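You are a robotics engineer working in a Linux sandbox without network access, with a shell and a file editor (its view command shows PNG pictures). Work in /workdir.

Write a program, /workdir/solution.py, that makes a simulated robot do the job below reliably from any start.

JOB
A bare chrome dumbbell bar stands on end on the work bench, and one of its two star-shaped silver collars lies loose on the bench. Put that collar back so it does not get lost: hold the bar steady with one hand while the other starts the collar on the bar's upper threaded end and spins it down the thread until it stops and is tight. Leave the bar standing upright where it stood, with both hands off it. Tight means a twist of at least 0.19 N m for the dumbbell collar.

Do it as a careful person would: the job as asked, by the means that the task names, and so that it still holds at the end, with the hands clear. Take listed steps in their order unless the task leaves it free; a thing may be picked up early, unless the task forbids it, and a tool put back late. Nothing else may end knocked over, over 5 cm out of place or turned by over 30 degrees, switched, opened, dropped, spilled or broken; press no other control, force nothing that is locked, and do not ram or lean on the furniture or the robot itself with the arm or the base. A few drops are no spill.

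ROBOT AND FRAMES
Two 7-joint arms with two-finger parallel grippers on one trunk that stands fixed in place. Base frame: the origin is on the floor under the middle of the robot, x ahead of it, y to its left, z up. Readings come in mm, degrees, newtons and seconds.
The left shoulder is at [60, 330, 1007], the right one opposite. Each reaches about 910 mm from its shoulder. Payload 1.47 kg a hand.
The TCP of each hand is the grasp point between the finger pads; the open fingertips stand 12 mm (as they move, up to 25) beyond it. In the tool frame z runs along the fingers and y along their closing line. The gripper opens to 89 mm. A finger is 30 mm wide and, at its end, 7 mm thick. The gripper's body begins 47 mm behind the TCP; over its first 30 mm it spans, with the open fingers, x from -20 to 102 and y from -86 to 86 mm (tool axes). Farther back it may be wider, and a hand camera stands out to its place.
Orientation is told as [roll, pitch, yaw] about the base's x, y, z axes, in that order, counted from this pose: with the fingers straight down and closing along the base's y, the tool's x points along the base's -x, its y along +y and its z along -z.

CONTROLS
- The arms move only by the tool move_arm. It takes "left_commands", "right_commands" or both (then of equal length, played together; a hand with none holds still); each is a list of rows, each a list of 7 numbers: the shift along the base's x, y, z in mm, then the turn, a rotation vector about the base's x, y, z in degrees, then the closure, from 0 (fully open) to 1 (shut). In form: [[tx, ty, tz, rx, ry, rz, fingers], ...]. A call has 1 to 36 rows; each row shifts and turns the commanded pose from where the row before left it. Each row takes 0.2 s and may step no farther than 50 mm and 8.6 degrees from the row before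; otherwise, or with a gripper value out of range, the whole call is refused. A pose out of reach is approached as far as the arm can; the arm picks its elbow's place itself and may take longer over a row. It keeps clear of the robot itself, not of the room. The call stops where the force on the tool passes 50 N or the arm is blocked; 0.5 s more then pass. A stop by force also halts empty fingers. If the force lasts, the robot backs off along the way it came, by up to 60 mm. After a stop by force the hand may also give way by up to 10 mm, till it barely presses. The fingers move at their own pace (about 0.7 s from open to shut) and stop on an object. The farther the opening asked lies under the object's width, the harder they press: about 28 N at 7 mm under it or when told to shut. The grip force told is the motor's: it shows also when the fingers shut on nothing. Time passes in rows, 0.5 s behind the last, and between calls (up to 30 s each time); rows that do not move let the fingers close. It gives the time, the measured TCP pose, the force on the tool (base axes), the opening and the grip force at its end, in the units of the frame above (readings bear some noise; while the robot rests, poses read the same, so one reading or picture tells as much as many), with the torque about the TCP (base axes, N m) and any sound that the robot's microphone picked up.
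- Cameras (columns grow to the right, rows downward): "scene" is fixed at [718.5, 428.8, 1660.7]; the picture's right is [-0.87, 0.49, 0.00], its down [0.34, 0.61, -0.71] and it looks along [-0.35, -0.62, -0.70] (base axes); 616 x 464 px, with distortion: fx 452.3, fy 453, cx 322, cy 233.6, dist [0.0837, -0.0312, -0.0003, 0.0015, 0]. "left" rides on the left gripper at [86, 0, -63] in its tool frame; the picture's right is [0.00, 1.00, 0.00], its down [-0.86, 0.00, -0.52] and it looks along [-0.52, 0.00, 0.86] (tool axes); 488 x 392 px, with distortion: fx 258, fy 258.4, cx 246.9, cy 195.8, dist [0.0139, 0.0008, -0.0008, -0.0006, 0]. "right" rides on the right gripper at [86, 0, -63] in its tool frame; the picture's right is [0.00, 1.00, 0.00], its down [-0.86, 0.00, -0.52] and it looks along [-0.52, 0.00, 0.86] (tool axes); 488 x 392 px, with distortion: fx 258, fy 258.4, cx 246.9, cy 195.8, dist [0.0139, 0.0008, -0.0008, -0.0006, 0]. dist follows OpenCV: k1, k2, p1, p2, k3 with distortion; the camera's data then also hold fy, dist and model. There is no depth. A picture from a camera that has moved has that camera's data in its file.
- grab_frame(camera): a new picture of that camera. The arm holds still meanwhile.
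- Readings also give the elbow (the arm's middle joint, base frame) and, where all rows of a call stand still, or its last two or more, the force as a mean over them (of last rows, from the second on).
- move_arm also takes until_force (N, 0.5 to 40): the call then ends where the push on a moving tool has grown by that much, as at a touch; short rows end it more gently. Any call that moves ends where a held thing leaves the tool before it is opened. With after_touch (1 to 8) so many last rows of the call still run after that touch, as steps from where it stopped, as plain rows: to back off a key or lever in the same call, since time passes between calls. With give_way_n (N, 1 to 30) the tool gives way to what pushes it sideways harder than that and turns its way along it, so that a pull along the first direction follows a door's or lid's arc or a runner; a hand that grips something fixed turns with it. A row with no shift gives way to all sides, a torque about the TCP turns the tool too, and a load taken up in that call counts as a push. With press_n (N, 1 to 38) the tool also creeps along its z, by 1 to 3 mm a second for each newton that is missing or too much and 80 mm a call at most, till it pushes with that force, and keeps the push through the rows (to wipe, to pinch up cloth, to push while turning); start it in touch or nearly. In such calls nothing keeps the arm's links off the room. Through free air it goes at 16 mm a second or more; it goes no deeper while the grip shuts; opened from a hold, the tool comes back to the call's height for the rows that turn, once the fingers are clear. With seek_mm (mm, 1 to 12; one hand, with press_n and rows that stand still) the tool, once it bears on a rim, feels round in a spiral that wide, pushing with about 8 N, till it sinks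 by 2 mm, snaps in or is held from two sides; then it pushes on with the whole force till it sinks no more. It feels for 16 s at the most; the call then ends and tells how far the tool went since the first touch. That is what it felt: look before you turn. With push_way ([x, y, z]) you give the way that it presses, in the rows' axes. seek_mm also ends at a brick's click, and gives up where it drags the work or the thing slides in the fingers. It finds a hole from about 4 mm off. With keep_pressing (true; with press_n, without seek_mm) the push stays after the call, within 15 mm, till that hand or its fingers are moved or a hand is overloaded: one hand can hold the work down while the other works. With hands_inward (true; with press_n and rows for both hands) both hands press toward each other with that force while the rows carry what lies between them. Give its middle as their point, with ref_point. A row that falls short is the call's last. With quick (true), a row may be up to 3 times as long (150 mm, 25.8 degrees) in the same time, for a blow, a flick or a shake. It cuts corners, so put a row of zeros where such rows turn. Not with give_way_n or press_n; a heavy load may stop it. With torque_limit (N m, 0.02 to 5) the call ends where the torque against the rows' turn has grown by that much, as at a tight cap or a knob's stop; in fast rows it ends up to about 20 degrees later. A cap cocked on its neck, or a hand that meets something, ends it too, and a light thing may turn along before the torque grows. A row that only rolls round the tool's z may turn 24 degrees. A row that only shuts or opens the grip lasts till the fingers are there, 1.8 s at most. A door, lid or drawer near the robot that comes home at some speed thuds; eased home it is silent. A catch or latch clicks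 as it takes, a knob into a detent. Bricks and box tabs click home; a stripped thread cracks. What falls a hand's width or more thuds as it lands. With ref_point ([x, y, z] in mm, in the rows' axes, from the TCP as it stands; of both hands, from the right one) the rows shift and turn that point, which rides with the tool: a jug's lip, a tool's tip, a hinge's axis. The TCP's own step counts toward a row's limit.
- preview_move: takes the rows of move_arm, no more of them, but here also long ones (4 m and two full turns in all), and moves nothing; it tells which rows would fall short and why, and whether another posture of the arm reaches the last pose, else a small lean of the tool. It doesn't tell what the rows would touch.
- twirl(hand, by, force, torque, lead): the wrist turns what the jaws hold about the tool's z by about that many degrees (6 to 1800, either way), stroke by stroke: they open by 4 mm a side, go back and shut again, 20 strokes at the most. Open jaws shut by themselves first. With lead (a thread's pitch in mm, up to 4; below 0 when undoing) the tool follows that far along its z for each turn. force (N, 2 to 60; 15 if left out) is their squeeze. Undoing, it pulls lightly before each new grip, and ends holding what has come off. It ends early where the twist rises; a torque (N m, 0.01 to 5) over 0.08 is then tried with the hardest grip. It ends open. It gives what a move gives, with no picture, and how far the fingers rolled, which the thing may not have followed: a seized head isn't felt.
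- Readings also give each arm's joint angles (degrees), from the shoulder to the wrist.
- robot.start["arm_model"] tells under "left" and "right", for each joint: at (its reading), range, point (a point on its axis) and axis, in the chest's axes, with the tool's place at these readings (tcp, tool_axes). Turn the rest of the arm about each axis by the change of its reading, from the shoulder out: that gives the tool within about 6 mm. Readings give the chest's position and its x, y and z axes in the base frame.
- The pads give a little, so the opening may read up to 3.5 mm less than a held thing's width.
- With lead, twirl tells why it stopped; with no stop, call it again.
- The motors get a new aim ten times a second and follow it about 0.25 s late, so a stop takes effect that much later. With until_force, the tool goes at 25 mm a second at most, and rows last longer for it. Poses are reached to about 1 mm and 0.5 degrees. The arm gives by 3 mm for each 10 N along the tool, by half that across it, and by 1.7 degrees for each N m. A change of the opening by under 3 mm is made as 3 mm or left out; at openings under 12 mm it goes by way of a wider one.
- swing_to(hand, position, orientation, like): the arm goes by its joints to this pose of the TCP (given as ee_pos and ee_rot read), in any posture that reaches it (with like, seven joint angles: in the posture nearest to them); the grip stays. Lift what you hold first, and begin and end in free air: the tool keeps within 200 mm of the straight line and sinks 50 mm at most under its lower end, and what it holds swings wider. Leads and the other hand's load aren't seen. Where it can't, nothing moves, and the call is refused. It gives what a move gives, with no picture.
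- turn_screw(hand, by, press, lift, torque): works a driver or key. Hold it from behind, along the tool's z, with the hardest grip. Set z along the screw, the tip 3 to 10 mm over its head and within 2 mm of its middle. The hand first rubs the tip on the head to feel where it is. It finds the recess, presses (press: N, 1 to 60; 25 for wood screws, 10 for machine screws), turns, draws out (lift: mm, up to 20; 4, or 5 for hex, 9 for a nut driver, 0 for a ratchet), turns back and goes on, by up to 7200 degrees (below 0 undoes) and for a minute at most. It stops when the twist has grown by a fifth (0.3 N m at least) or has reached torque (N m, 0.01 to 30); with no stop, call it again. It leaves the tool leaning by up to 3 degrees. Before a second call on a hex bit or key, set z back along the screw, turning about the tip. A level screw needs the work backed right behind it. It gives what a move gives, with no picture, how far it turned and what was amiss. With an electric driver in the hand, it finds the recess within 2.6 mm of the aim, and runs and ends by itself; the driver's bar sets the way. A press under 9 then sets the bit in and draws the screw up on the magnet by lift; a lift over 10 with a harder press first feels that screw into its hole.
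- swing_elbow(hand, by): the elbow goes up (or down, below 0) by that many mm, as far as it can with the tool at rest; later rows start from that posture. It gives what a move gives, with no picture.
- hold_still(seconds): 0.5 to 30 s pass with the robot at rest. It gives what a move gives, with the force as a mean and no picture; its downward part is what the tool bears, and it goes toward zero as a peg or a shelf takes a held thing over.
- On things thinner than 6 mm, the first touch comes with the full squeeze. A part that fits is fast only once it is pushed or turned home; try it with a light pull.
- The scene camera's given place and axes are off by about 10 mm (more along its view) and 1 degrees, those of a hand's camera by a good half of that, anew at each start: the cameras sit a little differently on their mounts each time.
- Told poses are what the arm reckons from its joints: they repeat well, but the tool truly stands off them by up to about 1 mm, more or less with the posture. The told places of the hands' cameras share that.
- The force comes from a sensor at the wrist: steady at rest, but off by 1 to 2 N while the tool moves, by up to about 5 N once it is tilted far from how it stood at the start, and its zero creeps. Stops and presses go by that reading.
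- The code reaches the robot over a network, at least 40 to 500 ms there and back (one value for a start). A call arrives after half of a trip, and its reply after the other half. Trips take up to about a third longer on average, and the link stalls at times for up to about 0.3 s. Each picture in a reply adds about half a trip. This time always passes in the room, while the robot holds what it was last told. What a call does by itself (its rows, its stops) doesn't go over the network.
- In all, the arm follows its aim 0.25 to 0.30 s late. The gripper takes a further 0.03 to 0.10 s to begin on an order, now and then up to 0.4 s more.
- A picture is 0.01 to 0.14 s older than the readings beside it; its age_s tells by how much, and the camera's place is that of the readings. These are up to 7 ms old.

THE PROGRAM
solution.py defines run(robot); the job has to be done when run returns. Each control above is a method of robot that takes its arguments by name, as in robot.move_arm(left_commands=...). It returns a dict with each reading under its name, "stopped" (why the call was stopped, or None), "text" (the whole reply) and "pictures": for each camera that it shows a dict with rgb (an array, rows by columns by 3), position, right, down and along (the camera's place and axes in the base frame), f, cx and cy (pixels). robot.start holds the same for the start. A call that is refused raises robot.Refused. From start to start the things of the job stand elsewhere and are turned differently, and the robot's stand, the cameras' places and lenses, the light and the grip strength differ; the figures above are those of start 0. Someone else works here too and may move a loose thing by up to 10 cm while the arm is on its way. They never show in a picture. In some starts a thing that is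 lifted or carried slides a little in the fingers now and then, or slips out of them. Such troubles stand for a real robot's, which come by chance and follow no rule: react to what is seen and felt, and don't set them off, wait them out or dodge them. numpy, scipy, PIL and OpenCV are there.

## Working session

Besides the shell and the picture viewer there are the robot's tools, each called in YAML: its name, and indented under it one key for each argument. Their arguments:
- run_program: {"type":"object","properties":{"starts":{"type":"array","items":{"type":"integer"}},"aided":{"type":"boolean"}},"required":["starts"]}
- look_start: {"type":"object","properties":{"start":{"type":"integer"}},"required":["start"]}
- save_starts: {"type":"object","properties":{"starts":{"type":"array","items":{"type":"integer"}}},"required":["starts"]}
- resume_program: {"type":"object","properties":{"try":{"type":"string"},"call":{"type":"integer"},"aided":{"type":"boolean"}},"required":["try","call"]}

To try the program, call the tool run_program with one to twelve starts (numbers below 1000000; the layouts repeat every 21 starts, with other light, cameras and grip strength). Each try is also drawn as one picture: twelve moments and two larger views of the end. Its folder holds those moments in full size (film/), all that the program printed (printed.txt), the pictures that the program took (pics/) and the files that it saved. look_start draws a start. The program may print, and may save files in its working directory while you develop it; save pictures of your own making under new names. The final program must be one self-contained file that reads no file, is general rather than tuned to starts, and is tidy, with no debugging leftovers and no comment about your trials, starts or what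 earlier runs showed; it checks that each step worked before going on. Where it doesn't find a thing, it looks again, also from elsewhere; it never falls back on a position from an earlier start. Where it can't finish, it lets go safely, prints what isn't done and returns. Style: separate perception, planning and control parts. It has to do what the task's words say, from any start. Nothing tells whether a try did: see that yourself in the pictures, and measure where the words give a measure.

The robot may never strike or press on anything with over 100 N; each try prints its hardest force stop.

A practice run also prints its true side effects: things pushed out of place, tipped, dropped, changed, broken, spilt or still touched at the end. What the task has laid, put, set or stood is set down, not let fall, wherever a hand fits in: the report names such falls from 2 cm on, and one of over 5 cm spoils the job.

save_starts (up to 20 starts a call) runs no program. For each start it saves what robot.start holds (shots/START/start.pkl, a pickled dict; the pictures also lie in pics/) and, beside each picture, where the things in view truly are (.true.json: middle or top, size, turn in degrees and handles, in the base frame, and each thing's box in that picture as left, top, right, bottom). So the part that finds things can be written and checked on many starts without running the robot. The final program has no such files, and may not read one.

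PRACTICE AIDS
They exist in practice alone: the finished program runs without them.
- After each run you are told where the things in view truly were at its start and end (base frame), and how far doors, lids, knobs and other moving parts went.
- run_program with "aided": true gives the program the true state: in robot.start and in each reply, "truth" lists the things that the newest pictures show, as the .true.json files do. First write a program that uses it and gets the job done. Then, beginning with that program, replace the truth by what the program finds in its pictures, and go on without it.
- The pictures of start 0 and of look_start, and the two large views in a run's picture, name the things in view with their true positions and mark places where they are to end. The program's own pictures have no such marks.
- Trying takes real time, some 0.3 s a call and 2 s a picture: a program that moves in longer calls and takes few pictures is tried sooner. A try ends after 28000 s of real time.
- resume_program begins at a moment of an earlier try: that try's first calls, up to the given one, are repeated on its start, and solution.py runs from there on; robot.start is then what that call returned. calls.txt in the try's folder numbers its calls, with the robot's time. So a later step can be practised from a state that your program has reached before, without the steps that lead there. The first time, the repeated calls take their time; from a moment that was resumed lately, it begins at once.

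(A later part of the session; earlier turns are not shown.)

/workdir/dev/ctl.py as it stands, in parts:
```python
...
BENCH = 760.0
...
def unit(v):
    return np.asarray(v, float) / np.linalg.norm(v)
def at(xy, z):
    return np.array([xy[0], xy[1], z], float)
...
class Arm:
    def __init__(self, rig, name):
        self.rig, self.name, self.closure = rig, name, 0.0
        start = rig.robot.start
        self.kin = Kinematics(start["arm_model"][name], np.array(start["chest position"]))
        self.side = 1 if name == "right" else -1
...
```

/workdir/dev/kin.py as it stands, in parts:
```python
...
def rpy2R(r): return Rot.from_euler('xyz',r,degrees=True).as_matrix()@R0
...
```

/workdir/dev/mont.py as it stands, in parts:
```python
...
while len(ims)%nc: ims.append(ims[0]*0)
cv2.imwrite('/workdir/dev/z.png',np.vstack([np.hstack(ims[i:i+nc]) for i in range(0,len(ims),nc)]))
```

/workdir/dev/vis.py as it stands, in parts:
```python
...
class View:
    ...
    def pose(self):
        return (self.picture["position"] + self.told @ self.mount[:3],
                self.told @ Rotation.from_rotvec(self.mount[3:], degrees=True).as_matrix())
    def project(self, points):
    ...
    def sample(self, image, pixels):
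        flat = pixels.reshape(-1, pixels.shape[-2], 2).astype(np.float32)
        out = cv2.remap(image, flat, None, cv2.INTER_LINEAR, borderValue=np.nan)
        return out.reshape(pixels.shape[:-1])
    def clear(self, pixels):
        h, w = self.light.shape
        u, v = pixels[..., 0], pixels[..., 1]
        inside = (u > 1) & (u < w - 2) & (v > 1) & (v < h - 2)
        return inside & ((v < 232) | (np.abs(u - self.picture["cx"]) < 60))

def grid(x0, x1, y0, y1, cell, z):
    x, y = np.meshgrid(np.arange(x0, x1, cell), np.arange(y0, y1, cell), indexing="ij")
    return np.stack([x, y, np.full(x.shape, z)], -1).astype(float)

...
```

run_program:
  starts: [2,3,4,5,6,7]
  aided: true

```text
start 2: the program ran to its end; ended at 224 s after 137 calls; force stops 0; side effects: dumbbell low collar a tipped; dumbbell low collar a is still touched; picture: runs/017_start2/film.png
truly, at the start (base frame, mm): lower dumbbell middle [716.0, -126.0, 940.0], turned 161.0 degrees
truly, at the end (base frame, mm): lower dumbbell middle [713.0, -129.0, 940.0], turned 159.0 degrees; dumbbell collar middle [547.0, 64.0, 1243.0], turned 1.0 degrees; dumbbell collar middle [713.0, -129.0, 830.0], turned 160.0 degrees; duster middle [944.0, -335.0, 761.0], its own corners [[833.0, -455.0, 761.0], [1049.0, -449.0, 763.0], [1046.0, -231.0, 764.0], [831.0, -235.0, 762.0]], 100% lying open
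truly, parts that move: backup disc case lid turns from 0 (shut) to 170 (open) degrees: -0 at the start, -0 to -0 on the way, -0 at the end; mix disc case lid turns from 0 (shut) to 170 (open) degrees: -0 at the start, -0 to -0 on the way, -0 at the end
picked [('bar', [716.0, -126.0, 940.0], 0), ('collar', [722.0, 53.0, 769.0], 0)]
picked [('bar', [715.0, -126.0, 940.0], 0), ('collar', [697.0, 67.0, 769.0], 0)]
picked [('bar', [716.0, -126.0, 940.0], 0), ('collar', [505.0, 146.0, 1176.0], 0)]
loads [12.4 12.8 12.4 11.7 12.2 11.8] tilt 1 off [-1.  -2.1]
low [('bar', [602.0, 181.0, 940.0], 0), ('collar', [370.0, 293.0, 1246.0], 48)]
gap 59.5 [ 535.5   72.7 1255.6] [ 55.5 -49.5 -66.9] [ 547.   64. 1242.]
loads [13.4 13.2 13.3 13.9 13.4 13. ] tilt 0 off [-2.6 -2.4]
end [('bar', [713.0, -129.0, 940.0], 0), ('collar', [547.0, 64.0, 1243.0], 48)]

start 3: the program ran to its end; ended at 198 s after 110 calls; force stops 0; side effects: dumbbell low collar a tipped; dumbbell low collar a on the floor; picture: runs/017_start3/film.png
truly, at the start (base frame, mm): lower dumbbell middle [555.0, -6.0, 940.0], turned 88.0 degrees
truly, at the end (base frame, mm): lower dumbbell middle [553.0, -8.0, 940.0], turned 88.0 degrees; dumbbell collar middle [553.0, -8.0, 830.0], turned 88.0 degrees
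truly, parts that move: backup disc case lid turns from 0 (shut) to 170 (open) degrees: -0 at the start, -0 to -0 on the way, -0 at the end; mix disc case lid turns from 0 (shut) to 170 (open) degrees: -0 at the start, -0 to -0 on the way, -0 at the end; kitchen scale tare button slides from 0 (shut) to 2 (open) mm: -0 at the start, -0 to -0 on the way, -0 at the end
loads [12.8] tilt 0 off [-1.  2.]
picked [('bar', [554.0, -21.0, 940.0], 0), ('collar', [509.0, 160.0, 1174.0], 0)]
loads [11.3 11. ] tilt 1 off [-1.  0.]
low [('bar', [548.0, 57.0, 940.0], 0), ('collar', [321.0, 180.0, 1244.0], 49)]
gap 0.0 [ 326.8  138.5 1253.7] [ 62.4 -42.1 -65.8] [ 575.  108. 1144.]
loads [12.4 13.4] tilt 0 off [-0.9 -2.1]
end [('bar', [553.0, -8.0, 940.0], 0), ('collar', [575.0, 108.0, 1144.0], 1)]

start 4: the program ran to its end; ended at 161 s after 101 calls; force stops 0; side effects: dumbbell low collar a tipped; dumbbell low collar a is still touched; picture: runs/017_start4/film.png
truly, at the start (base frame, mm): lower dumbbell middle [714.0, -224.0, 940.0], turned 57.0 degrees
truly, at the end (base frame, mm): lower dumbbell middle [712.0, -223.0, 940.0], turned 59.0 degrees; dumbbell collar middle [555.0, -7.0, 1244.0], turned -5.0 degrees; dumbbell collar middle [712.0, -223.0, 830.0], turned 59.0 degrees; duster middle [894.0, -285.0, 761.0], its own corners [[783.0, -405.0, 761.0], [999.0, -399.0, 763.0], [996.0, -181.0, 764.0], [781.0, -185.0, 762.0]], 100% lying open; rechargeable cell middle [950.0, -483.0, 767.0], turned 12.0 degrees; mug middle [850.0, -640.0, 807.0], turned -90.0 degrees
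truly, parts that move: desk fan vanes turns from 0 (shut) to 180 (open) degrees: -0 at the start, -0 to -0 on the way, -0 at the end; desk fan speed dial turns from 0 (shut) to 120 (open) degrees: 0 at the start, 0 to 0 on the way, 0 at the end; backup disc case lid turns from 0 (shut) to 170 (open) degrees: -0 at the start, -0 to -0 on the way, -0 at the end; mix disc case lid turns from 0 (shut) to 170 (open) degrees: -0 at the start, -0 to -0 on the way, -0 at the end; kitchen scale tare button slides from 0 (shut) to 2 (open) mm: -0 at the start, -0 to -0 on the way, -0 at the end
picked [('bar', [713.0, -224.0, 940.0], 0), ('collar', [509.0, 161.0, 1174.0], 0)]
loads [12.7 13.4 13.3 13.8 13.5 14.1] tilt 0 off [-1.  -0.9]
low [('bar', [554.0, 62.0, 940.0], 0), ('collar', [327.0, 185.0, 1243.0], 48)]
gap 59.7 [ 547.5    2.  1255.6] [ 50.9 -55.2 -66. ] [ 555.   -7. 1245.]
loads [12.9 13.3 13.2 12.1 12.1 11.6] tilt 0 off [-0.9  0.2]
end [('bar', [712.0, -223.0, 940.0], 0), ('collar', [555.0, -7.0, 1244.0], 49)]

start 5: the program ran to its end; ended at 190 s after 113 calls; force stops 0; side effects: dumbbell low collar a tipped; dumbbell low collar a is still touched; picture: runs/017_start5/film.png
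truly, at the start (base frame, mm): lower dumbbell middle [610.0, -227.0, 940.0], turned -135.0 degrees
truly, at the end (base frame, mm): lower dumbbell middle [608.0, -230.0, 940.0], turned -135.0 degrees; dumbbell collar middle [454.0, -23.0, 1244.0], turned -14.0 degrees; dumbbell collar middle [608.0, -230.0, 830.0], turned -135.0 degrees
truly, parts that move: backup disc case lid turns from 0 (shut) to 170 (open) degrees: -0 at the start, -0 to -0 on the way, -0 at the end; mix disc case lid turns from 0 (shut) to 170 (open) degrees: -0 at the start, -0 to -0 on the way, -0 at the end
picked [('bar', [610.0, -227.0, 940.0], 0), ('collar', [514.0, 171.0, 1174.0], 0)]
loads [12.3 12.1 12.1 11.  12.9 12.1 11.4 11.9] tilt 1 off [-1.  -1.4]
low [('bar', [610.0, 215.0, 940.0], 0), ('collar', [378.0, 323.0, 1245.0], 47)]
gap 59.6 [ 445.9  -13.7 1255.4] [ 49.1 -56.3 -66.5] [ 454.  -23. 1244.]
loads [13.5 13.1 13.5 15.1 13.1 13.7 13.9 14.8] tilt 0 off [-2.1 -3.9]
end [('bar', [608.0, -230.0, 940.0], 0), ('collar', [454.0, -23.0, 1244.0], 48)]

start 6: the program ran to its end; ended at 180 s after 122 calls; force stops 0; side effects: dumbbell low collar a on the floor; picture: runs/017_start6/film.png
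truly, at the start (base frame, mm): lower dumbbell middle [551.0, -168.0, 940.0], turned -119.0 degrees
truly, at the end (base frame, mm): lower dumbbell middle [548.0, -170.0, 940.0], turned -117.0 degrees; dumbbell collar middle [548.0, -170.0, 830.0], turned -117.0 degrees
truly, parts that move: backup disc case lid turns from 0 (shut) to 170 (open) degrees: -0 at the start, -0 to -0 on the way, -0 at the end; mix disc case lid turns from 0 (shut) to 170 (open) degrees: -0 at the start, -0 to -0 on the way, -0 at the end; kitchen scale tare button slides from 0 (shut) to 2 (open) mm: -0 at the start, -0 to -0 on the way, -0 at the end
picked [('bar', [551.0, -168.0, 940.0], 0), ('collar', [661.0, 104.0, 769.0], 0)]
picked [('bar', [551.0, -168.0, 940.0], 0), ('collar', [510.0, 161.0, 1174.0], 0)]
loads [ 9.1 14.1 13.5 11.9] tilt 1 off [-1.  -2.2]
low [('bar', [551.0, 56.0, 940.0], 0), ('collar', [327.0, 181.0, 1242.0], 49)]
gap 0.0 [ 365.5   28.1 1254.1] [ 52.1 -53.5 -66.5] [ 525.    6. 1146.]
loads [13.4 13.9 14.4 14.2] tilt 0 off [-3.2 -3.5]
end [('bar', [548.0, -170.0, 940.0], 0), ('collar', [525.0, 6.0, 1146.0], 0)]

start 7: the program ran to its end; ended at 193 s after 127 calls; force stops 0; side effects: dumbbell low collar a tipped; dumbbell low collar a is still touched; picture: runs/017_start7/film.png
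truly, at the start (base frame, mm): lower dumbbell middle [885.0, -76.0, 940.0], turned -142.0 degrees
truly, at the end (base frame, mm): lower dumbbell middle [881.0, -78.0, 940.0], turned -142.0 degrees; dumbbell collar middle [646.0, 171.0, 1246.0], turned 14.0 degrees; dumbbell collar middle [881.0, -78.0, 830.0], turned -142.0 degrees; duster middle [844.0, -235.0, 761.0], its own corners [[733.0, -355.0, 761.0], [949.0, -349.0, 763.0], [946.0, -131.0, 764.0], [731.0, -135.0, 762.0]], 100% lying open; desk fan vanes middle [1093.0, -120.0, 1025.0], turned to -0.0 degrees (shut 0.0, open 180.0); rubber stamp middle [950.0, 50.0, 799.0], turned -90.0 degrees; desk fan speed dial middle [1065.0, -120.0, 807.0], turned to 0.0 degrees (shut 0.0, open 120.0); desk fan middle [1135.0, -120.0, 959.0], turned -90.0 degrees; backup disc case lid middle [780.0, 210.0, 770.0], turned to -0.0 degrees (shut 0.0, open 170.0); backup disc middle [778.0, 210.0, 765.0], turned -90.0 degrees; backup disc case middle [786.0, 210.0, 764.0], turned -90.0 degrees; ink pad middle [965.0, 180.0, 768.0], turned -90.0 degrees
truly, parts that move: desk fan vanes turns from 0 (shut) to 180 (open) degrees: -0 at the start, -0 to -0 on the way, -0 at the end; desk fan speed dial turns from 0 (shut) to 120 (open) degrees: 0 at the start, 0 to 0 on the way, 0 at the end; backup disc case lid turns from 0 (shut) to 170 (open) degrees: -0 at the start, -0 to -0 on the way, -0 at the end; spray bottle trigger turns from 0 (shut) to 20 (open) degrees: -0 at the start, -0 to -0 on the way, -0 at the end; mix disc case lid turns from 0 (shut) to 170 (open) degrees: -0 at the start, -0 to -0 on the way, -0 at the end; kitchen scale tare button slides from 0 (shut) to 2 (open) mm: -0 at the start, -0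 to -0 on the way, -0 at the end
picked [('bar', [885.0, -75.0, 940.0], 0), ('collar', [477.0, 195.0, 1173.0], 0)]
loads [13.1 14.1 14.7 14.6 15.7 15.3 15.6] tilt 0 off [-1.  1.]
low [('bar', [504.0, 60.0, 940.0], 0), ('collar', [274.0, 172.0, 1244.0], 48)]
gap 60.1 [ 635.1  178.6 1255.4] [ 66.1 -48.6 -57.1] [ 646.  171. 1246.]
loads [10.9 12.2 10.6 10.  10.9 10.3 10.6] tilt 1 off [-1.4  0. ]
end [('bar', [881.0, -78.0, 940.0], 0), ('collar', [646.0, 171.0, 1246.0], 55)]
```

```bash
cd /workdir; for s in 2 3 6; do echo "== $s"; grep -v "hold_\| r p=" runs/017_start$s/log.txt | grep -B4 -A1 "left the tool" | cut -c1-200; done; grep -h "out of reach\|REFUSED" runs/017*/log.txt | cut -c1-200
```

```text
== 2
39 grab left v14 collar3
40 move_ 1  t=66.4 l p=[719.8, 49.8, 784.0] F=[-0.35, -0.13, -0.02] T=[0.07, -0.09, 0.01] gap=59.5 g=24.6 q=[11, 72, 34, 40, -34, 75, 10]
41 grab left v15 held0
42 move_ 3  t=68.4 l p=[719.0, 49.6, 814.6] F=[-0.3, -0.1, -0.1] T=[0.0, -0.03, 0.0] gap=33.2 g=3.0 q=[12, 69, 34, 39, -33, 78, 10]
    STOPPED stopped in row 3 (left hand): the held thing left the tool; the commanded pose is now the 
     truth [('bar', [715.0, -126.0, 940.0], 161.0, 0), ('collar', [722.0, 53.0, 769.0], -1.0, 0)]
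--
57 grab left v21 held0
58 move_ 3  t=92.0 l p=[722.6, 53.2, 815.2] F=[-0.5, 0.1, -1.6] T=[-0.01, -0.07, -0.01] gap=59.5 g=24.6 q=[11, 74, 45, 33, -43, 82, 11]
     truth [('bar', [716.0, -126.0, 940.0], 160.0, 0), ('collar', [722.0, 54.0, 799.0], -1.0, 0)]
59 move_ 15  t=93.7 l p=[666.9, 76.2, 910.9] F=[-0.6, -0.2, -0.4] T=[0.02, -0.07, 0.0] gap=0.0 g=18.5 q=[-7, 53, 55, 65, -42, 80, 19]
    STOPPED stopped in row 4 (left hand): the held thing left the tool; the commanded pose is now the 
     truth [('bar', [715.0, -126.0, 940.0], 160.0, 0), ('collar', [697.0, 67.0, 769.0], -1.0, 0)]
== 3
79 move_ 12  t=143.4 l p=[574.0, 105.6, 1171.1] F=[-0.1, 0.8, -0.6] T=[-0.1, -0.02, 0.0] gap=59.7 g=23.8 q=[-130, -35, 124, 45, 30, 111, -109]
     truth [('bar', [548.0, 57.0, 940.0], 92.0, 0), ('collar', [575.0, 108.0, 1144.0], -98.0, 1)]
80 grab left v20 tiptop
81 move_ 12  t=147.6 l p=[505.2, 84.9, 1169.6] F=[0.1, -0.1, -0.2] T=[0.01, 0.0, 0.0] gap=0.0 g=19.2 q=[-98, -26, 102, 69, 26, 104, -23]
    STOPPED stopped in row 12 (left hand): the held thing left the tool; the commanded pose is now the
     ['heard: thud, thud, thud, thud']
== 6
41 grab left v15 held0
42 move_ 3  t=62.4 l p=[669.5, 100.2, 815.0] F=[0.0, 0.1, -1.8] T=[0.0, 0.02, 0.0] gap=59.6 g=19.9 q=[-6, 54, 42, 75, -36, 66, 18]
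     truth [('bar', [551.0, -168.0, 940.0], -118.0, 0), ('collar', [669.0, 100.0, 798.0], 0.0, 0)]
43 move_ 14  t=63.8 l p=[635.1, 113.4, 898.9] F=[0.2, 0.2, 0.3] T=[0.0, 0.03, -0.01] gap=0.0 g=16.6 q=[-14, 42, 48, 83, -32, 70, 18]
    STOPPED stopped in row 4 (left hand): the held thing left the tool; the commanded pose is now the 
     truth [('bar', [551.0, -168.0, 940.0], -118.0, 0), ('collar', [661.0, 104.0, 769.0], 5.0, 0)]
--
93 move_ 12  t=136.0 l p=[524.5, 7.1, 1170.2] F=[-0.1, 0.0, -1.3] T=[0.01, 0.01, -0.01] gap=59.6 g=19.6 q=[-119, -40, 112, 40, 42, 116, 80]
     truth [('bar', [551.0, 56.0, 940.0], -99.0, 0), ('collar', [524.0, 6.0, 1146.0], 83.0, 0)]
94 grab left v27 tiptop
95 move_ 5  t=137.8 l p=[508.5, 63.5, 1184.6] F=[0.2, 0.0, 0.0] T=[-0.01, 0.04, -0.01] gap=0.0 g=16.8 q=[-107, -28, 110, 59, 28, 109, 46]
    STOPPED stopped in row 4 (left hand): the held thing left the tool; the commanded pose is now the 
     ['heard: thud, thud']
```

```bash
cd /workdir && cat > dev/data.py <<'E'
import glob,pickle,numpy as np
np.set_printoptions(precision=2,suppress=True,linewidth=200)
def load(run):
    out=[pickle.load(open(f,'rb')) for f in sorted(glob.glob(f'/workdir/runs/{run}/v*.pkl'))]
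    for i,v in enumerate(out): v['i']=i
    return out
def runs(*pats): return [d.split('/')[-1] for p in pats for d in sorted(glob.glob(f'/workdir/runs/{p}_start*'))]
E
cat > dev/t2.py <<'E'
import sys,time; sys.path.insert(0,'dev')
from vis import *; from data import *
import itertools
def rays(v,px):
    p=v.picture; K=np.array([[p['f'],0,p['cx']],[0,p['fy'],p['cy']],[0,0,1]])
    n=cv2.undistortPoints(px.reshape(-1,1,2).astype(float),K,np.array(p['dist'])).reshape(-1,2)
    d=np.c_[n,np.ones(len(n))]; return d/np.linalg.norm(d,axis=1)[:,None]
def sift(v):
    g=cv2.cvtColor(v.picture['rgb'],cv2.COLOR_RGB2GRAY)
    px=np.stack(np.meshgrid(np.arange(g.shape[1]),np.arange(g.shape[0])),-1)
    k,d=cv2.SIFT_create(contrastThreshold=0.012,enable_precise_upscale=True).detectAndCompute(g,v.clear(px).astype(np.uint8))
    return rays(v,np.array([p.pt for p in k])),d
def calib_sift(V):
    F=[sift(v) for v in V]; P=[]
    for i,j in itertools.combinations(range(len(V)),2):
        m=[a for a,b in cv2.BFMatcher().knnMatch(F[i][1],F[j][1],k=2) if a.distance<0.78*b.distance]
        if len(m)>10: P.append((i,j,F[i][0][[a.queryIdx for a in m]],F[j][0][[a.trainIdx for a in m]]))
    mount=V[0].mount
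    def res(x):
        mount[:]=x; ps=[v.pose() for v in V]; out=[]
        for i,j,a,b in P:
            da,db=a@ps[i][1].T,b@ps[j][1].T; t=unit(ps[j][0]-ps[i][0])
            na,nb=np.cross(t,da),np.cross(t,db)
            out.append(258*(na*db).sum(1)/np.sqrt((na**2).sum(1)+(nb**2).sum(1)))
        return np.concatenate(out+[x/[6,6,6,.6,.6,.6]*.3])
    x=np.zeros(6)
    for s in (4,1,0.4): x=least_squares(res,x,loss='cauchy',f_scale=s).x
    r=res(x); return x.copy(),(abs(r)<1).sum(),np.median(abs(r[abs(r)<1]))
def patches(a,b,cell,reach):
    plane=grid(400,1000,-500,520,cell,BENCH); im=[]
    for v in(a,b):
        px=v.project(plane); L=np.nan_to_num(v.sample(v.light,px)); W=np.nan_to_num(v.sample(v.warmth,px))
        L=cv2.GaussianBlur(L,(0,0),0.7)-cv2.GaussianBlur(L,(0,0),4)
        im.append((L,cv2.erode((v.clear(px)&(W>0.4)).astype(np.uint8),np.ones((41,41)))>0))
    h=16; A=[];B=[]
    for i in range(h+reach,plane.shape[0]-h-reach,12):
        for j in range(h+reach,plane.shape[1]-h-reach,12):
            if not(im[0][1][i,j] and im[1][1][i,j]): continue
            c=cv2.matchTemplate(im[1][0][i-h-reach:i+h+reach+1,j-h-reach:j+h+reach+1],im[0][0][i-h:i+h+1,j-h:j+h+1],cv2.TM_CCOEFF_NORMED)
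            p,q=np.unravel_index(c.argmax(),c.shape)
            if c[p,q]<0.55 or min(p,q)==0 or max(p,q)==2*reach: continue
            sub=lambda l,m,r:0.5*(l-r)/(l-2*m+r)
            d=np.array([p-reach+sub(*c[p-1:p+2,q]),q-reach+sub(*c[p,q-1:q+2]),0])*cell
            A.append(plane[i,j]);B.append(plane[i,j]+d)
    if len(A)<4: return None
    return rays(a,a.project(np.array(A))),rays(b,b.project(np.array(B)))
def calib_plane(V):
    mount=V[0].mount; mount[:]=0
    for reach in(14,4):
        P=[(i,j,patches(V[i],V[j],2.,reach)) for i,j in itertools.combinations(range(len(V)),2)]; P=[p for p in P if p[2] is not None]
        def res(x):
            mount[:]=x; ps=[v.pose() for v in V]; out=[]
            def hit(i,a):
                d=a@ps[i][1].T; return ps[i][0]+d*((BENCH-ps[i][0][2])/d[:,2])[:,None]
            for i,j,(a,b) in P: out.append((hit(i,a)-hit(j,b))[:,:2].ravel())
            return np.concatenate(out+[x/[6,6,6,.6,.6,.6]*.5])
        x=mount.copy()
        for s in(4,0.7): x=least_squares(res,x,loss='cauchy',f_scale=s).x
    r=res(x); return x.copy(),(abs(r)<2).sum()//2,np.median(abs(r[abs(r)<2]))
if __name__=='__main__':
  for run in runs('016','017'):
    D=load(run)
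    for cam,more in(('left',('collar0','collar1')),('right',('ready','far'))):
        for tags in(('survey',),('survey',)+more):
            m=np.zeros(6); V=[View(d['pic'],m) for d in D if d['cam']==cam and d['tag'] in tags][:5]
            t=time.time(); a=calib_sift(V); b=calib_plane(V)
            print(run[4:],cam[0],len(V),a[0],a[1],round(a[2],2),'|',b[0],b[1],round(b[2],2),round(time.time()-t,1))
E
python dev/t2.py
```

```text
start0 l 3 [-2.38  3.28 16.73  0.42  0.26  0.  ] 300 0.23 | [-5.34  0.99 15.62  0.18  0.57  0.15] 698 0.42 0.9
start0 l 5 [-3.05  4.7   2.76  0.32  0.37  0.11] 538 0.25 | [-4.16  3.31  3.25  0.2   0.48  0.21] 1123 0.36 1.8
start0 r 3 [ 0.35  4.42 -5.78  0.44  0.31  1.05] 311 0.19 | [ 1.    2.41 -2.97  0.31  0.35  0.63] 602 0.28 0.8
start0 r 5 [ 0.68  2.49 -2.58  0.32  0.29  0.92] 939 0.22 | [-0.25  1.59  7.02  0.36  0.47  0.51] 1443 0.53 2.1
start1 l 3 [-1.53  5.38 -2.4   0.6   0.03 -0.39] 201 0.2 | [-3.02  4.46  0.2   0.56  0.16 -0.23] 575 0.4 1.0
start1 l 5 [-1.63  4.04  1.37  0.54 -0.02 -0.05] 338 0.23 | [-3.42  4.41 -0.45  0.54  0.15  0.12] 1133 0.37 1.9
start1 r 3 [-2.37 -6.71 -5.21 -0.25 -0.48  0.34] 476 0.15 | [-3.36 -6.6  -8.34 -0.24 -0.4   0.53] 936 0.19 0.9
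start1 r 5 [-2.78 -5.04 -8.78 -0.14 -0.47  0.51] 1329 0.15 | [-3.37 -6.39 -8.11 -0.22 -0.41  0.59] 1669 0.17 1.9
start2 l 3 [  5.15   5.68 -10.3    0.15   0.18  -0.26] 478 0.14 | [ 4.4   4.29 -9.28  0.06  0.21 -0.11] 530 0.17 0.6
start2 l 5 [ 4.64  4.07 -9.8   0.05  0.15  0.07] 1026 0.13 | [ 4.2   4.84 -9.53  0.09  0.22 -0.09] 1037 0.19 1.4
start2 r 3 [-1.25  3.66 14.74  0.2  -0.08  0.15] 388 0.17 | [-2.75  0.93 14.1  -0.01  0.2  -0.36] 560 0.26 0.7
start2 r 5 [-0.73  2.87 17.14  0.22 -0.05  0.15] 1165 0.18 | [-3.42  0.84 15.7   0.05  0.17  0.24] 1263 0.32 1.9
start3 l 3 [ 5.12  1.05 -1.51 -0.18  0.64  0.24] 518 0.13 | [ 6.19  1.71 -2.32 -0.14  0.55  0.22] 756 0.18 0.8
start3 l 5 [ 5.36  1.53 -2.2  -0.15  0.63  0.16] 1100 0.13 | [ 5.83  1.77 -2.07 -0.13  0.6   0.09] 1309 0.16 1.5
start3 r 3 [ 3.24  1.43 13.84 -0.15  0.01 -0.13] 256 0.19 | [ 4.71 -0.43 16.8  -0.32 -0.14 -0.21] 712 0.34 0.9
start3 r 5 [ 2.71  1.19 10.23 -0.23  0.03 -0.31] 771 0.21 | [ 3.86  0.91 10.42 -0.3  -0.07 -0.27] 940 0.35 1.5
start4 l 3 [-2.85 -3.44 12.48 -0.45  0.03  0.25] 644 0.14 | [-2.55 -3.48 13.37 -0.47  0.05  0.17] 847 0.34 0.8
start4 l 5 [-2.   -2.08  5.19 -0.43 -0.02  0.29] 1383 0.15 | [-3.06 -1.77  5.2  -0.43  0.08  0.32] 1508 0.33 1.8
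start4 r 3 [-3.3   0.41 -2.95 -0.24  0.25 -0.46] 602 0.13 | [-4.7  -2.01 -1.4  -0.38  0.47 -0.81] 657 0.2 0.7
start4 r 5 [-3.29  0.27 -0.76 -0.21  0.26 -0.4 ] 1824 0.12 | [-4.29 -1.13 -3.07 -0.32  0.36 -0.4 ] 1648 0.25 1.9
start5 l 3 [-1.69 10.92 -3.12 -0.69  0.27 -0.52] 431 0.15 | [-0.64 10.26  1.55 -0.68  0.14 -0.4 ] 882 0.18 0.8
start5 l 5 [-1.24 10.25  4.42 -0.64  0.19 -0.44] 927 0.15 | [-1.07 10.41  4.06 -0.64  0.19 -0.52] 1553 0.19 1.6
start5 r 3 [  0.42  -0.62 -11.53  -0.19  -0.17   0.08] 447 0.16 | [-0.67 -2.75 -8.44 -0.27 -0.   -0.05] 494 0.32 0.6
start5 r 5 [ 0.27 -0.49 -9.86 -0.14 -0.19  0.27] 1580 0.16 | [ -0.07  -0.58 -11.13  -0.15  -0.12   0.22] 1486 0.56 1.8
start6 l 3 [-2.04  1.19  2.3   0.05 -0.02 -0.38] 422 0.2 | [-2.52  1.24  5.31  0.06  0.04 -0.33] 816 0.27 0.9
start6 l 5 [-1.76 -1.46  9.02 -0.08 -0.14  0.12] 847 0.2 | [-2.55  0.27  9.26  0.02 -0.02  0.14] 1433 0.28 2.0
start6 r 3 [ 0.18 -2.48 11.63 -0.12 -0.71  0.08] 468 0.17 | [ 1.26 -5.54  3.02 -0.45 -0.71 -0.42] 670 0.5 0.8
start6 r 5 [-0.62 -3.75 15.15 -0.18 -0.56 -0.27] 1561 0.17 | [-1.52 -6.65 14.13 -0.39 -0.49 -0.29] 1722 0.39 2.0
start7 l 3 [-3.65  5.95 -3.49  0.37  0.22 -0.31] 635 0.12 | [-3.4   6.62 -2.42  0.42  0.23 -0.48] 984 0.17 1.0
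start7 l 5 [-4.3   4.92 -2.31  0.29  0.26 -0.16] 1370 0.14 | [-3.75  5.82 -2.82  0.36  0.23 -0.21] 1763 0.17 2.1
start7 r 3 [ 1.72  1.3   5.27  0.11  0.39 -0.06] 401 0.19 | [ 0.73 -0.62  4.78 -0.02  0.58 -0.44] 920 0.29 1.0
start7 r 5 [ 1.33  1.25  0.3   0.06  0.47 -0.29] 1162 0.18 | [ 1.34  0.78 -2.58  0.    0.47 -0.17] 1653 0.27 1.9
```

```bash
cd /workdir && cat > dev/t3.py <<'E'
import sys; sys.path.insert(0,'dev')
from t2 import *
D=load('017_start7')
def cal(cam,tags):
    m=np.zeros(6); V=[View(d['pic'],m) for d in D if d['cam']==cam and d['tag'] in tags][:5]; calib_plane(V); return m
mr=cal('right',('survey','ready','far')); ml=cal('left',('survey','collar0','collar1'))
def rect(d,m,c,z0,z1,half=35,res=0.25):
    v=View(d['pic'],m); n=unit(np.cross(UP,at(c,0)-v.pose()[0]))
    s,z=np.meshgrid(np.arange(-half,half,res),np.arange(z1,z0,-res))
    P=at(c,0)+s[...,None]*n+z[...,None]*UP
    im=cv2.remap(d['pic']['rgb'],v.project(P).astype(np.float32),None,cv2.INTER_CUBIC)[:,:,::-1].copy()
    for k in range(z0,z1,10):
        cv2.line(im,(0,int((z1-k)/res)),(14,int((z1-k)/res)),(0,0,255)); cv2.putText(im,str(k-760),(15,int((z1-k)/res)+4),0,.35,(0,0,255))
    for k in range(-30,31,10): cv2.line(im,(int((k+half)/res),0),(int((k+half)/res),14),(0,0,255))
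    return im
def top(d,m,c,z,half=36,res=0.18):
    v=View(d['pic'],m); P=grid(c[0]-half,c[0]+half,c[1]-half,c[1]+half,res,z)
    im=cv2.remap(d['pic']['rgb'],v.project(P).astype(np.float32),None,cv2.INTER_CUBIC)[:,:,::-1].copy()
    for r in (10,12.5,17.5,22,30):
        for a in np.arange(0,6.28,.2): cv2.circle(im,(int((half+r*np.cos(a))/res),int((half+r*np.sin(a))/res)),1,(0,0,255),-1)
    return im
g=lambda t,k=0:[d for d in D if d['tag']==t][k]
b=np.array([885,-76.]); 
A=np.hstack([rect(g('far'),mr,b,750,950),rect(g('far'),mr,b,930,1130),rect(g('near'),mr,b,930,1130)])
c=np.array(g('collar1')['truth']['collar']['centre'][:2]); t=np.array(g('tiptop')['truth']['bar']['centre'][:2])
B=np.vstack([np.hstack([top(g('collar1'),ml,c,778),top(g('collar2'),ml,c,778)]),np.hstack([top(g('tiptop',0),ml,t,1120),top(g('tiptop',2),ml,t,1120)])])
cv2.imwrite('dev/z.png',np.hstack([A,B[:800]]))
E
python dev/t3.py
```

```text
(no output)
```

View /workdir/dev/z.png

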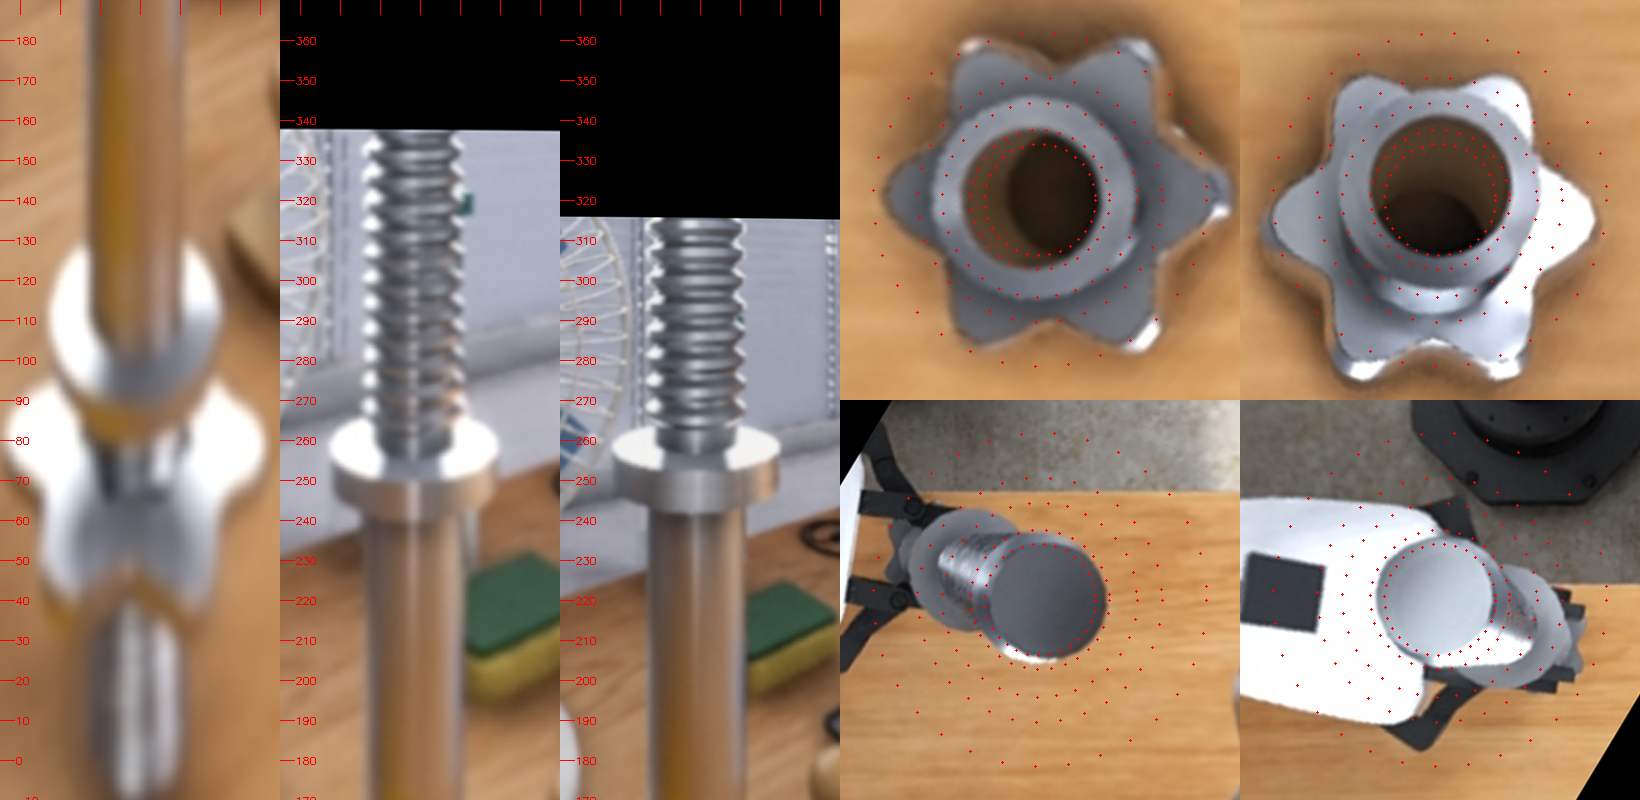

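```bash
cd /workdir && cat > dev/vis.py <<'E'
import itertools
import cv2, numpy as np
from scipy.optimize import least_squares
from scipy.spatial.transform import Rotation
from ctl import *

FINGER_ROW = 232

class View:
    def __init__(self, picture, mount, holding=False):
        self.picture, self.mount, self.holding = picture, mount, holding
        rgb = picture["rgb"].astype(np.float32) + 10
        self.light = np.log(rgb.mean(axis=2))
        self.warmth = np.log(rgb[..., 0] / rgb[..., 2])
        self.told = Rotation.from_matrix(np.column_stack([picture[k] for k in ("right", "down", "along")])).as_matrix()
        self.fields = {}
    def pose(self):
        return (self.picture["position"] + self.told @ self.mount[:3],
                self.told @ Rotation.from_rotvec(self.mount[3:], degrees=True).as_matrix())
    def project(self, points):
        origin, axes = self.pose()
        local = (points - origin) @ axes
        depth = np.maximum(local[..., 2], 1.0)
        x, y = np.clip(local[..., 0] / depth, -2, 2), np.clip(local[..., 1] / depth, -2, 2)
        k1, k2, p1, p2, k3 = self.picture["dist"]
        r2 = x * x + y * y
        gain = 1 + r2 * (k1 + r2 * (k2 + r2 * k3))
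        u = x * gain + 2 * p1 * x * y + p2 * (r2 + 2 * x * x)
        v = y * gain + p1 * (r2 + 2 * y * y) + 2 * p2 * x * y
        p = self.picture
        return np.stack([p["f"] * u + p["cx"], p["fy"] * v + p["cy"]], -1)
    def rays(self, pixels):
        p = self.picture
        lens = np.array([[p["f"], 0, p["cx"]], [0, p["fy"], p["cy"]], [0, 0, 1]])
        flat = cv2.undistortPoints(pixels.reshape(-1, 1, 2), lens, np.array(p["dist"])).reshape(-1, 2)
        rays = np.c_[flat, np.ones(len(flat))]
        return rays / np.linalg.norm(rays, axis=1)[:, None]
    def clear(self, pixels):
        h, w = self.light.shape
        u, v = pixels[..., 0], pixels[..., 1]
        inside = (u > 1) & (u < w - 2) & (v > 1) & (v < h - 2)
        off = np.abs(u - self.picture["cx"])
        if self.holding:
            return inside & ((v < 175) | ((v < FINGER_ROW) & (off > 90)))
        return inside & ((v < FINGER_ROW) | (off < 60))
    def edges(self, blur, power):
        if (blur, power) not in self.fields:
            pair = cv2.GaussianBlur(np.dstack([self.light, self.warmth]), (0, 0), blur)
            gy, gx = np.gradient(pair * blur, axis=(0, 1))
            xx, yy, xy = (gx * gx).sum(2), (gy * gy).sum(2), (gx * gy).sum(2)
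            self.fields[blur, power] = (np.dstack([yy - xx, -2 * xy]) / (xx + yy + 0.03 ** 2)[..., None] ** power).astype(np.float32)
        return self.fields[blur, power]

def sample(image, pixels):
    return cv2.remap(image, pixels.astype(np.float32), None, cv2.INTER_LINEAR)

def grid(x0, x1, y0, y1, cell, z):
    x, y = np.meshgrid(np.arange(x0, x1, cell), np.arange(y0, y1, cell), indexing="ij")
    return np.stack([x, y, np.full(x.shape, z)], -1).astype(float)

class Camera:
    def __init__(self):
        self.mount, self.learnt, self.pairs = np.zeros(6), [], []
    def learn(self, view):
        grey = cv2.cvtColor(view.picture["rgb"], cv2.COLOR_RGB2GRAY)
        pixels = np.dstack(np.meshgrid(np.arange(grey.shape[1]), np.arange(grey.shape[0])))
        sift = cv2.SIFT_create(contrastThreshold=0.012, enable_precise_upscale=True)
        keys, marks = sift.detectAndCompute(grey, view.clear(pixels).astype(np.uint8))
        if len(keys) < 20:
            return
        rays = view.rays(np.array([k.pt for k in keys]))
        for other, other_rays, other_marks in self.learnt:
            good = [a for a, b in cv2.BFMatcher().knnMatch(marks, other_marks, k=2) if a.distance < 0.78 * b.distance]
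            if len(good) > 10 and np.linalg.norm(view.pose()[0] - other.pose()[0]) > 60:
                self.pairs.append((view, rays[[m.queryIdx for m in good]], other, other_rays[[m.trainIdx for m in good]]))
        self.learnt.append((view, rays, marks))
        for scale in (4, 1, 0.4):
            self.mount[:] = least_squares(self.misses, self.mount.copy(), loss="cauchy", f_scale=scale).x
    def misses(self, mount):
        self.mount[:] = mount
        misses = [0.3 * mount / [6, 6, 6, 0.6, 0.6, 0.6]]
        for one, one_rays, two, two_rays in self.pairs:
            (o1, a1), (o2, a2) = one.pose(), two.pose()
            d1, d2 = one_rays @ a1.T, two_rays @ a2.T
            n1, n2 = np.cross(o2 - o1, d1), np.cross(o2 - o1, d2)
            misses.append(one.picture["f"] * (n1 * d2).sum(1) / np.sqrt((n1 * n1 + n2 * n2).sum(1)))
        return np.concatenate(misses)

def rim(height, radius, span=180, count=24):
    return [(height, radius, a, 0) for a in np.radians(np.linspace(-span, span, count, endpoint=False) + span / count)]
def flank(low, high, radius=12.3):
    return [(h, radius, s, 1) for h in np.arange(low, high, 8.0) for s in (-1, 1)]

TIP = np.array(rim(360, 10.3, count=48))
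BAR = np.array(flank(4, 50) + flank(120, 235) + flank(268, 358) + rim(360, 10.3, count=12) + rim(0, 11, 80, 6)
               + rim(257.5, 21, 140, 14) + rim(247.5, 21, 80, 6) + rim(112.5, 21, 140, 14) + rim(102.5, 21, 80, 6))
HUB = np.array(rim(20, 12.5, count=40) + rim(20, 18, count=24))

def edge_scores(view, shape, poses, blur, power):
    """poses: foot x, foot y, lean x, lean y, dz"""
    height, radius, angle, side = shape.T
    x = poses[:, [0]] + height * poses[:, [2]]
    y = poses[:, [1]] + height * poses[:, [3]]
    eye = view.pose()[0]
    dx, dy = eye[0] - x, eye[1] - y
    graze = np.arccos(np.minimum(radius / (np.hypot(dx, dy) + 1e-6), 1))
    a = np.arctan2(dy, dx) + angle * np.where(side, graze, 1)
    cos, sin = np.cos(a), np.sin(a)
    points = np.stack([x + radius * cos, y + radius * sin, BENCH + height + poses[:, [4]]], -1)
    along = np.stack([-sin * (1 - side), cos * (1 - side), side + 0 * a], -1)
    pixels = view.project(points)
    du, dv = np.moveaxis(view.project(points + along) - pixels, -1, 0)
    field = sample(view.edges(blur, power), pixels)
    match = (field[..., 0] * (du * du - dv * dv) + field[..., 1] * 2 * du * dv) / (du * du + dv * dv + 1e-9)
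    seen = view.clear(pixels)
    return (match * seen).sum(1), seen.sum(1)

def agreement(views, shape, poses, blur, power=1.0):
    total, seen = np.sum([edge_scores(v, shape, poses, blur, power) for v in views], axis=0)
    return total / np.maximum(seen, 0.6 * len(shape) * len(views))

def refine(views, shape, pose, ways, stages):
    pose = np.array(pose, float)
    for step, count, blur, power in stages:
        offsets = np.array(list(itertools.product(range(-count, count + 1), repeat=len(ways)))) * step
        poses = pose + offsets @ np.array(ways)
        pose = poses[np.argmax(agreement(views, shape, poses, blur, power))]
    return pose, agreement(views, shape, pose[None], 1.0)[0]

SHIFT = [(1, 0, 0, 0, 0), (0, 1, 0, 0, 0)]
RISE = [(0, 0, 0, 0, 1)]
FINE = [(1.0, 3, 1.0, 0.8), (0.3, 3, 0.8, 0.7), (0.1, 2, 0.8, 0.7)]

def find_bar(views, area):
    cells = grid(*area, 4.0, 0).reshape(-1, 3)
    poses = np.c_[cells, np.zeros((len(cells), 2))]
    scores = np.concatenate([agreement(views, BAR, part, 1.2) for part in np.array_split(poses, len(poses) // 3000 + 1)])
    best = poses[np.argmax(scores)]
    rival = scores[np.linalg.norm(poses - best, axis=1) > 40].max()
    pose, score = refine(views, BAR, best, SHIFT, FINE)
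    return pose[:2], score, rival

def collar_scores(view, plane, cell):
    pixels = view.project(plane)
    warmth = sample(view.warmth, pixels)
    k = np.arange(-44, 44.1, cell)
    dx, dy = np.meshgrid(k, k, indexing="ij")
    r, a = np.hypot(dx, dy), np.arctan2(dy, dx)
    def mean(mask, weight=1.0):
        return cv2.filter2D(warmth, -1, (mask * weight / mask.sum()).astype(np.float32))
    body = mean((r > 12) & (r < 21))
    around = np.sort([mean((r > 35) & (r < 43) & (np.cos(a - s) > 0.9)) for s in np.arange(8) * np.pi / 4], axis=0)
    ring = (r > 22) & (r < 29)
    star = np.hypot(mean(ring, np.cos(6 * a)), mean(ring, np.sin(6 * a)))
    ok = cv2.erode(view.clear(pixels).astype(np.uint8), (r < 34).astype(np.uint8)) > 0
    return np.where(ok, np.clip((around[2] - body) / 0.5, 0, 1) * star, 0), ok

def find_collar(views, area):
    plane = grid(*area, 2.0, BENCH + 11)
    total, seen = np.sum([collar_scores(v, plane, 2.0) for v in views], axis=0)
    score = total / np.maximum(seen, 0.66 * len(views))
    i = np.unravel_index(np.argmax(score), score.shape)
    far = np.linalg.norm(plane - plane[i], axis=-1) > 50
    return plane[i][:2], score[i], score[far].max()
def coarse_collar(views):
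    return find_collar(views,(420,1000,-400,450))
E
cat > dev/t4.py <<'E'
import sys,time; sys.path.insert(0,'dev')
from vis import *; from data import *
def prep(run):
    D=load(run); C={'left':Camera(),'right':Camera()}
    for d in D:
        d['v']=View(d['pic'],C[d['cam']].mount,d['cam']=='left' and 50<d['state']['left_finger_gap']<65)
        d['bar']=np.array(d['truth']['bar']['centre'][:2])
    return D,C
if __name__=='__main__':
  for run in runs(*sys.argv[1:]):
    D,C=prep(run); g=lambda t:[d for d in D if d['tag']==t]
    for d in g('survey'): C[d['cam']].learn(d['v'])
    t=time.time(); b=D[5]['bar']; xy,s,r=find_bar([d['v'] for d in g('survey')],(440,1000,-450,300))
    o=f"{run[4:]} survey {xy-b} {s:.2f} {r:.2f} {time.time()-t:.1f}s"
    C['right'].learn(g('ready')[0]['v'])
    for tag in('far','near','in'):
        d=g(tag)[0]; b=d['bar']
        if tag=='far': C['right'].learn(d['v'])
        if tag=='in': p,s=refine([d['v']],BAR,[*(b+[3,-2]),0,0,0],SHIFT,[(1.5,5,2,1)]+FINE); xy,r=p[:2],0
        else: xy,s,r=find_bar([d['v']],(b[0]-121,b[0]+120,b[1]-119,b[1]+120))
        from kin import rpy2R
        e=(rpy2R(g('in')[0]['state']['right_ee_rot']).T@at(xy-b,0))[1:]
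        o+=f" | {tag} {e} {s:.2f} {r:.2f}"
    print(o)
E
python dev/t4.py 016 017
```

```text
start0 survey [-4.2  1.7] 0.41 0.20 2.5s | far [-1.56  0.04] 0.61 0.31 | near [-1.79 -0.88] 0.59 0.34 | in [-1.64 -0.74] 0.43 0.00
start1 survey [-0.9 -0.6] 0.50 0.22 2.5s | far [ 1.2 -2.5] 0.63 0.28 | near [ 1.11 -3.17] 0.62 0.26 | in [ 1.07 -2.17] 0.46 0.00
start2 survey [0.6 2.4] 0.63 0.15 2.3s | far [0.8 1.1] 0.61 0.27 | near [0.03 2.28] 0.53 0.34 | in [-0.63  4.16] 0.27 0.00
start3 survey [ 1.3 -1.8] 0.60 0.23 2.4s | far [ 0.55 -0.77] 0.66 0.33 | near [ 0.5  -1.31] 0.65 0.37 | in [ 0.18 -1.62] 0.33 0.00
start4 survey [ 1.1 -1.5] 0.54 0.21 2.4s | far [ 2.07 -2.31] 0.65 0.25 | near [ 2.01 -1.81] 0.65 0.26 | in [1.1  8.11] 0.39 0.00
start5 survey [-3.7 -0.4] 0.53 0.16 2.3s | far [-2.35 -1.55] 0.63 0.29 | near [-2.41 -3.68] 0.59 0.34 | in [-2.29 -3.97] 0.51 0.00
start6 survey [-1.2 -0.1] 0.57 0.27 2.3s | far [ 1.72 -0.11] 0.55 0.31 | near [ 0.55 -2.96] 0.48 0.35 | in [1.07 4.91] 0.20 0.00
start7 survey [1.  0.9] 0.55 0.19 2.3s | far [1.74 2.21] 0.59 0.29 | near [1.21 2.68] 0.68 0.27 | in [0.63 3.43] 0.45 0.00
```

```bash
cd /workdir && cat > dev/t5.py <<'E'
import sys,time; sys.path.insert(0,'dev')
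from t4 import *
LEAN=[(-235/360,0,1/360,0,0),(0,-235/360,0,1/360,0)]
for run in runs(*sys.argv[1:]):
    D,C=prep(run); g=lambda t:[d for d in D if d['tag']==t]
    for d in g('survey'): C[d['cam']].learn(d['v'])
    c=np.array(g('collar1')[0]['truth']['collar']['centre'][:2])
    xy,s,r=find_collar([d['v'] for d in g('survey')],(420,1000,-400,450))
    o=f"{run[4:]} survey {xy-c} {s:.3f} {r:.3f}"
    for tag in('collar0','collar1','collar2','collar3'):
        d=g(tag)[0]
        if tag<'collar2': C['left'].learn(d['v'])
        xy,s,r=find_collar([d['v']],(c[0]-161,c[0]+160,c[1]-159,c[1]+160))
        p,s2=refine([d['v']],HUB,[*(xy if s>0.02 else c),0,0,0],SHIFT,[(1.5,5,1.5,1)]+FINE)
        o+=f" |{tag[-1]} {s:.3f} {r:.3f} {p[:2]-c} {s2:.2f}"
    print(o)
    o='   tip'; E=[]
    for d in g('tiptop'):
        p,s=refine([d['v']],TIP,[*(d['bar']+[2,-1]),0,0,0],SHIFT,[(1,8,1.5,1)]+FINE); o+=f' {p[:2]-d["bar"]} {s:.2f}'; E.append(p[:2]-d['bar'])
    o+=f' mean {(E[0]+E[2])/2}  lean'
    for d in g('slid')+g('end')[:1]:
        p=np.array([*(d['bar']+[2,-1]),0,0,0]); 
        p,s=refine([d['v']],BAR,p,SHIFT+[np.array(w)*3 for w in LEAN],[(2.5,3,1.5,1),(1,2,1,0.8),(0.4,2,0.8,0.7)])
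        o+=f" {np.degrees(p[2:4]).round(1)}({d['truth']['bar']['tilt']}) {s:.2f}"
    print(o)
E
python dev/t5.py 016 017
```

```text
start0 survey [0. 2.] 0.071 0.050 |0 0.137 0.020 [2.4 0.9] 0.89 |1 0.172 0.015 [0.7 1.1] 0.89 |2 0.152 0.012 [ 2.2 -0.2] 0.84 |3 0.000 0.000 [ 2.9 -0.6] 0.82
   tip [ 1.7 -1.1] 0.77 [1.6 0.4] 0.82 [0.  0.4] 0.72 mean [ 0.85 -0.35]  lean [ 0.2 -2.1](1) 0.49 [ 1.9 -0.2](0) 0.46 [ 0.  -0.5](0) 0.57
start1 survey [-4. -2.] 0.071 0.048 |0 0.130 0.010 [-0.9  0.1] 0.85 |1 0.170 0.026 [0.  0.8] 0.92 |2 0.145 0.011 [ 1.1 -0.2] 0.79 |3 0.000 0.000 [ 2.3 -0.6] 0.82
   tip [-0.4  0.6] 0.79 [-0.6  0.5] 0.80 [-0.5  0.9] 0.65 mean [-0.45  0.75]  lean [-1.3  0.8](0) 0.44 [0.8 1.1](1) 0.43 [0.2 0.5](0) 0.55
start2 survey [0. 2.] 0.078 0.036 |0 0.129 0.008 [-1.3  0.2] 0.80 |1 0.163 0.034 [-0.6  1. ] 0.88 |2 0.157 0.010 [ 0.8 -1. ] 0.80 |3 0.002 0.000 [ 2.2 -1.7] 0.83
   tip [-2.1  0. ] 0.78 [-1.5 -0.2] 0.82 [-1.4  0.5] 0.77 mean [-1.75  0.25]  lean [-0.1  0.7](1) 0.42 [-0.2 -0.5](0) 0.52 [-0.2 -0.5](0) 0.63
start3 survey [ 0. -2.] 0.077 0.062 |0 0.128 0.041 [-0.2 -0.2] 0.80 |1 0.168 0.031 [0.5 0.2] 0.92 |2 0.154 0.011 [ 1.  -0.8] 0.88 |3 0.000 0.000 [ 1.7 -1. ] 0.89
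   tip [0.3 0. ] 0.73 [0.6 0.2] 0.76 [0.9 0.2] 0.79 mean [0.6 0.1]  lean [0.1 0.2](0) 0.50 [-1.2  1.3](1) 0.43 [-2.6  0. ](0) 0.44 [-0.  0.](0) 0.63
start4 survey [ 0. -2.] 0.080 0.066 |0 0.130 0.012 [0.4 0.2] 0.79 |1 0.170 0.025 [0.8 1.5] 0.90 |2 0.165 0.015 [ 1.8 -0.4] 0.85 |3 0.000 0.000 [ 2.8 -0.8] 0.81
   tip [ 0.  -0.2] 0.78 [ 0.8 -0.3] 0.77 [1.  0.8] 0.72 mean [0.5 0.3]  lean [0.3 0.5](0) 0.49 [-0.3 -0.9](0) 0.49 [-0.4 -0.5](0) 0.61
start5 survey [ 156. -500.] 0.091 0.077 |0 0.133 0.007 [-1.7 -0.8] 0.80 |1 0.177 0.036 [-0.5  0.4] 0.92 |2 0.156 0.010 [ 0.5 -0.9] 0.84 |3 0.000 0.000 [ 1.3 -1.1] 0.86
   tip [-0.4 -0.2] 0.79 [-0.2 -1. ] 0.78 [ 0.5 -0.7] 0.87 mean [ 0.05 -0.45]  lean [0.  1.2](1) 0.52 [ 0.2 -0.2](0) 0.54 [0.2 0. ](0) 0.66
start6 survey [-2.  0.] 0.061 0.050 |0 0.129 0.015 [-0.5 -0.4] 0.82 |1 0.177 0.014 [0.4 0.9] 0.89 |2 0.171 0.002 [ 3.4 -0.5] 0.72 |3 0.000 0.000 [ 5.9 -2.1] 0.49
   tip [-1.2 -0.8] 0.75 [ 0.2 -1.5] 0.61 [0.3 0.5] 0.53 mean [-0.45 -0.15]  lean [ 4.7 -1. ](1) 0.43 [-0.2 -0. ](0) 0.48 [-0.5  0.2](0) 0.64
start7 survey [0. 0.] 0.069 0.018 |0 0.126 0.009 [-0.5  0.1] 0.86 |1 0.163 0.031 [-0.4  0.1] 0.94 |2 0.146 0.011 [ 0.1 -0.2] 0.86 |3 0.000 0.000 [ 0.7 -0.6] 0.81
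   tip [0.1 0.5] 0.81 [-0.5  0.5] 0.77 [-0.7 -0.2] 0.75 mean [-0.3   0.15]  lean [-3.2 -0.2](0) 0.41 [0.  0.3](1) 0.51 [-0.5  0.2](0) 0.59
```

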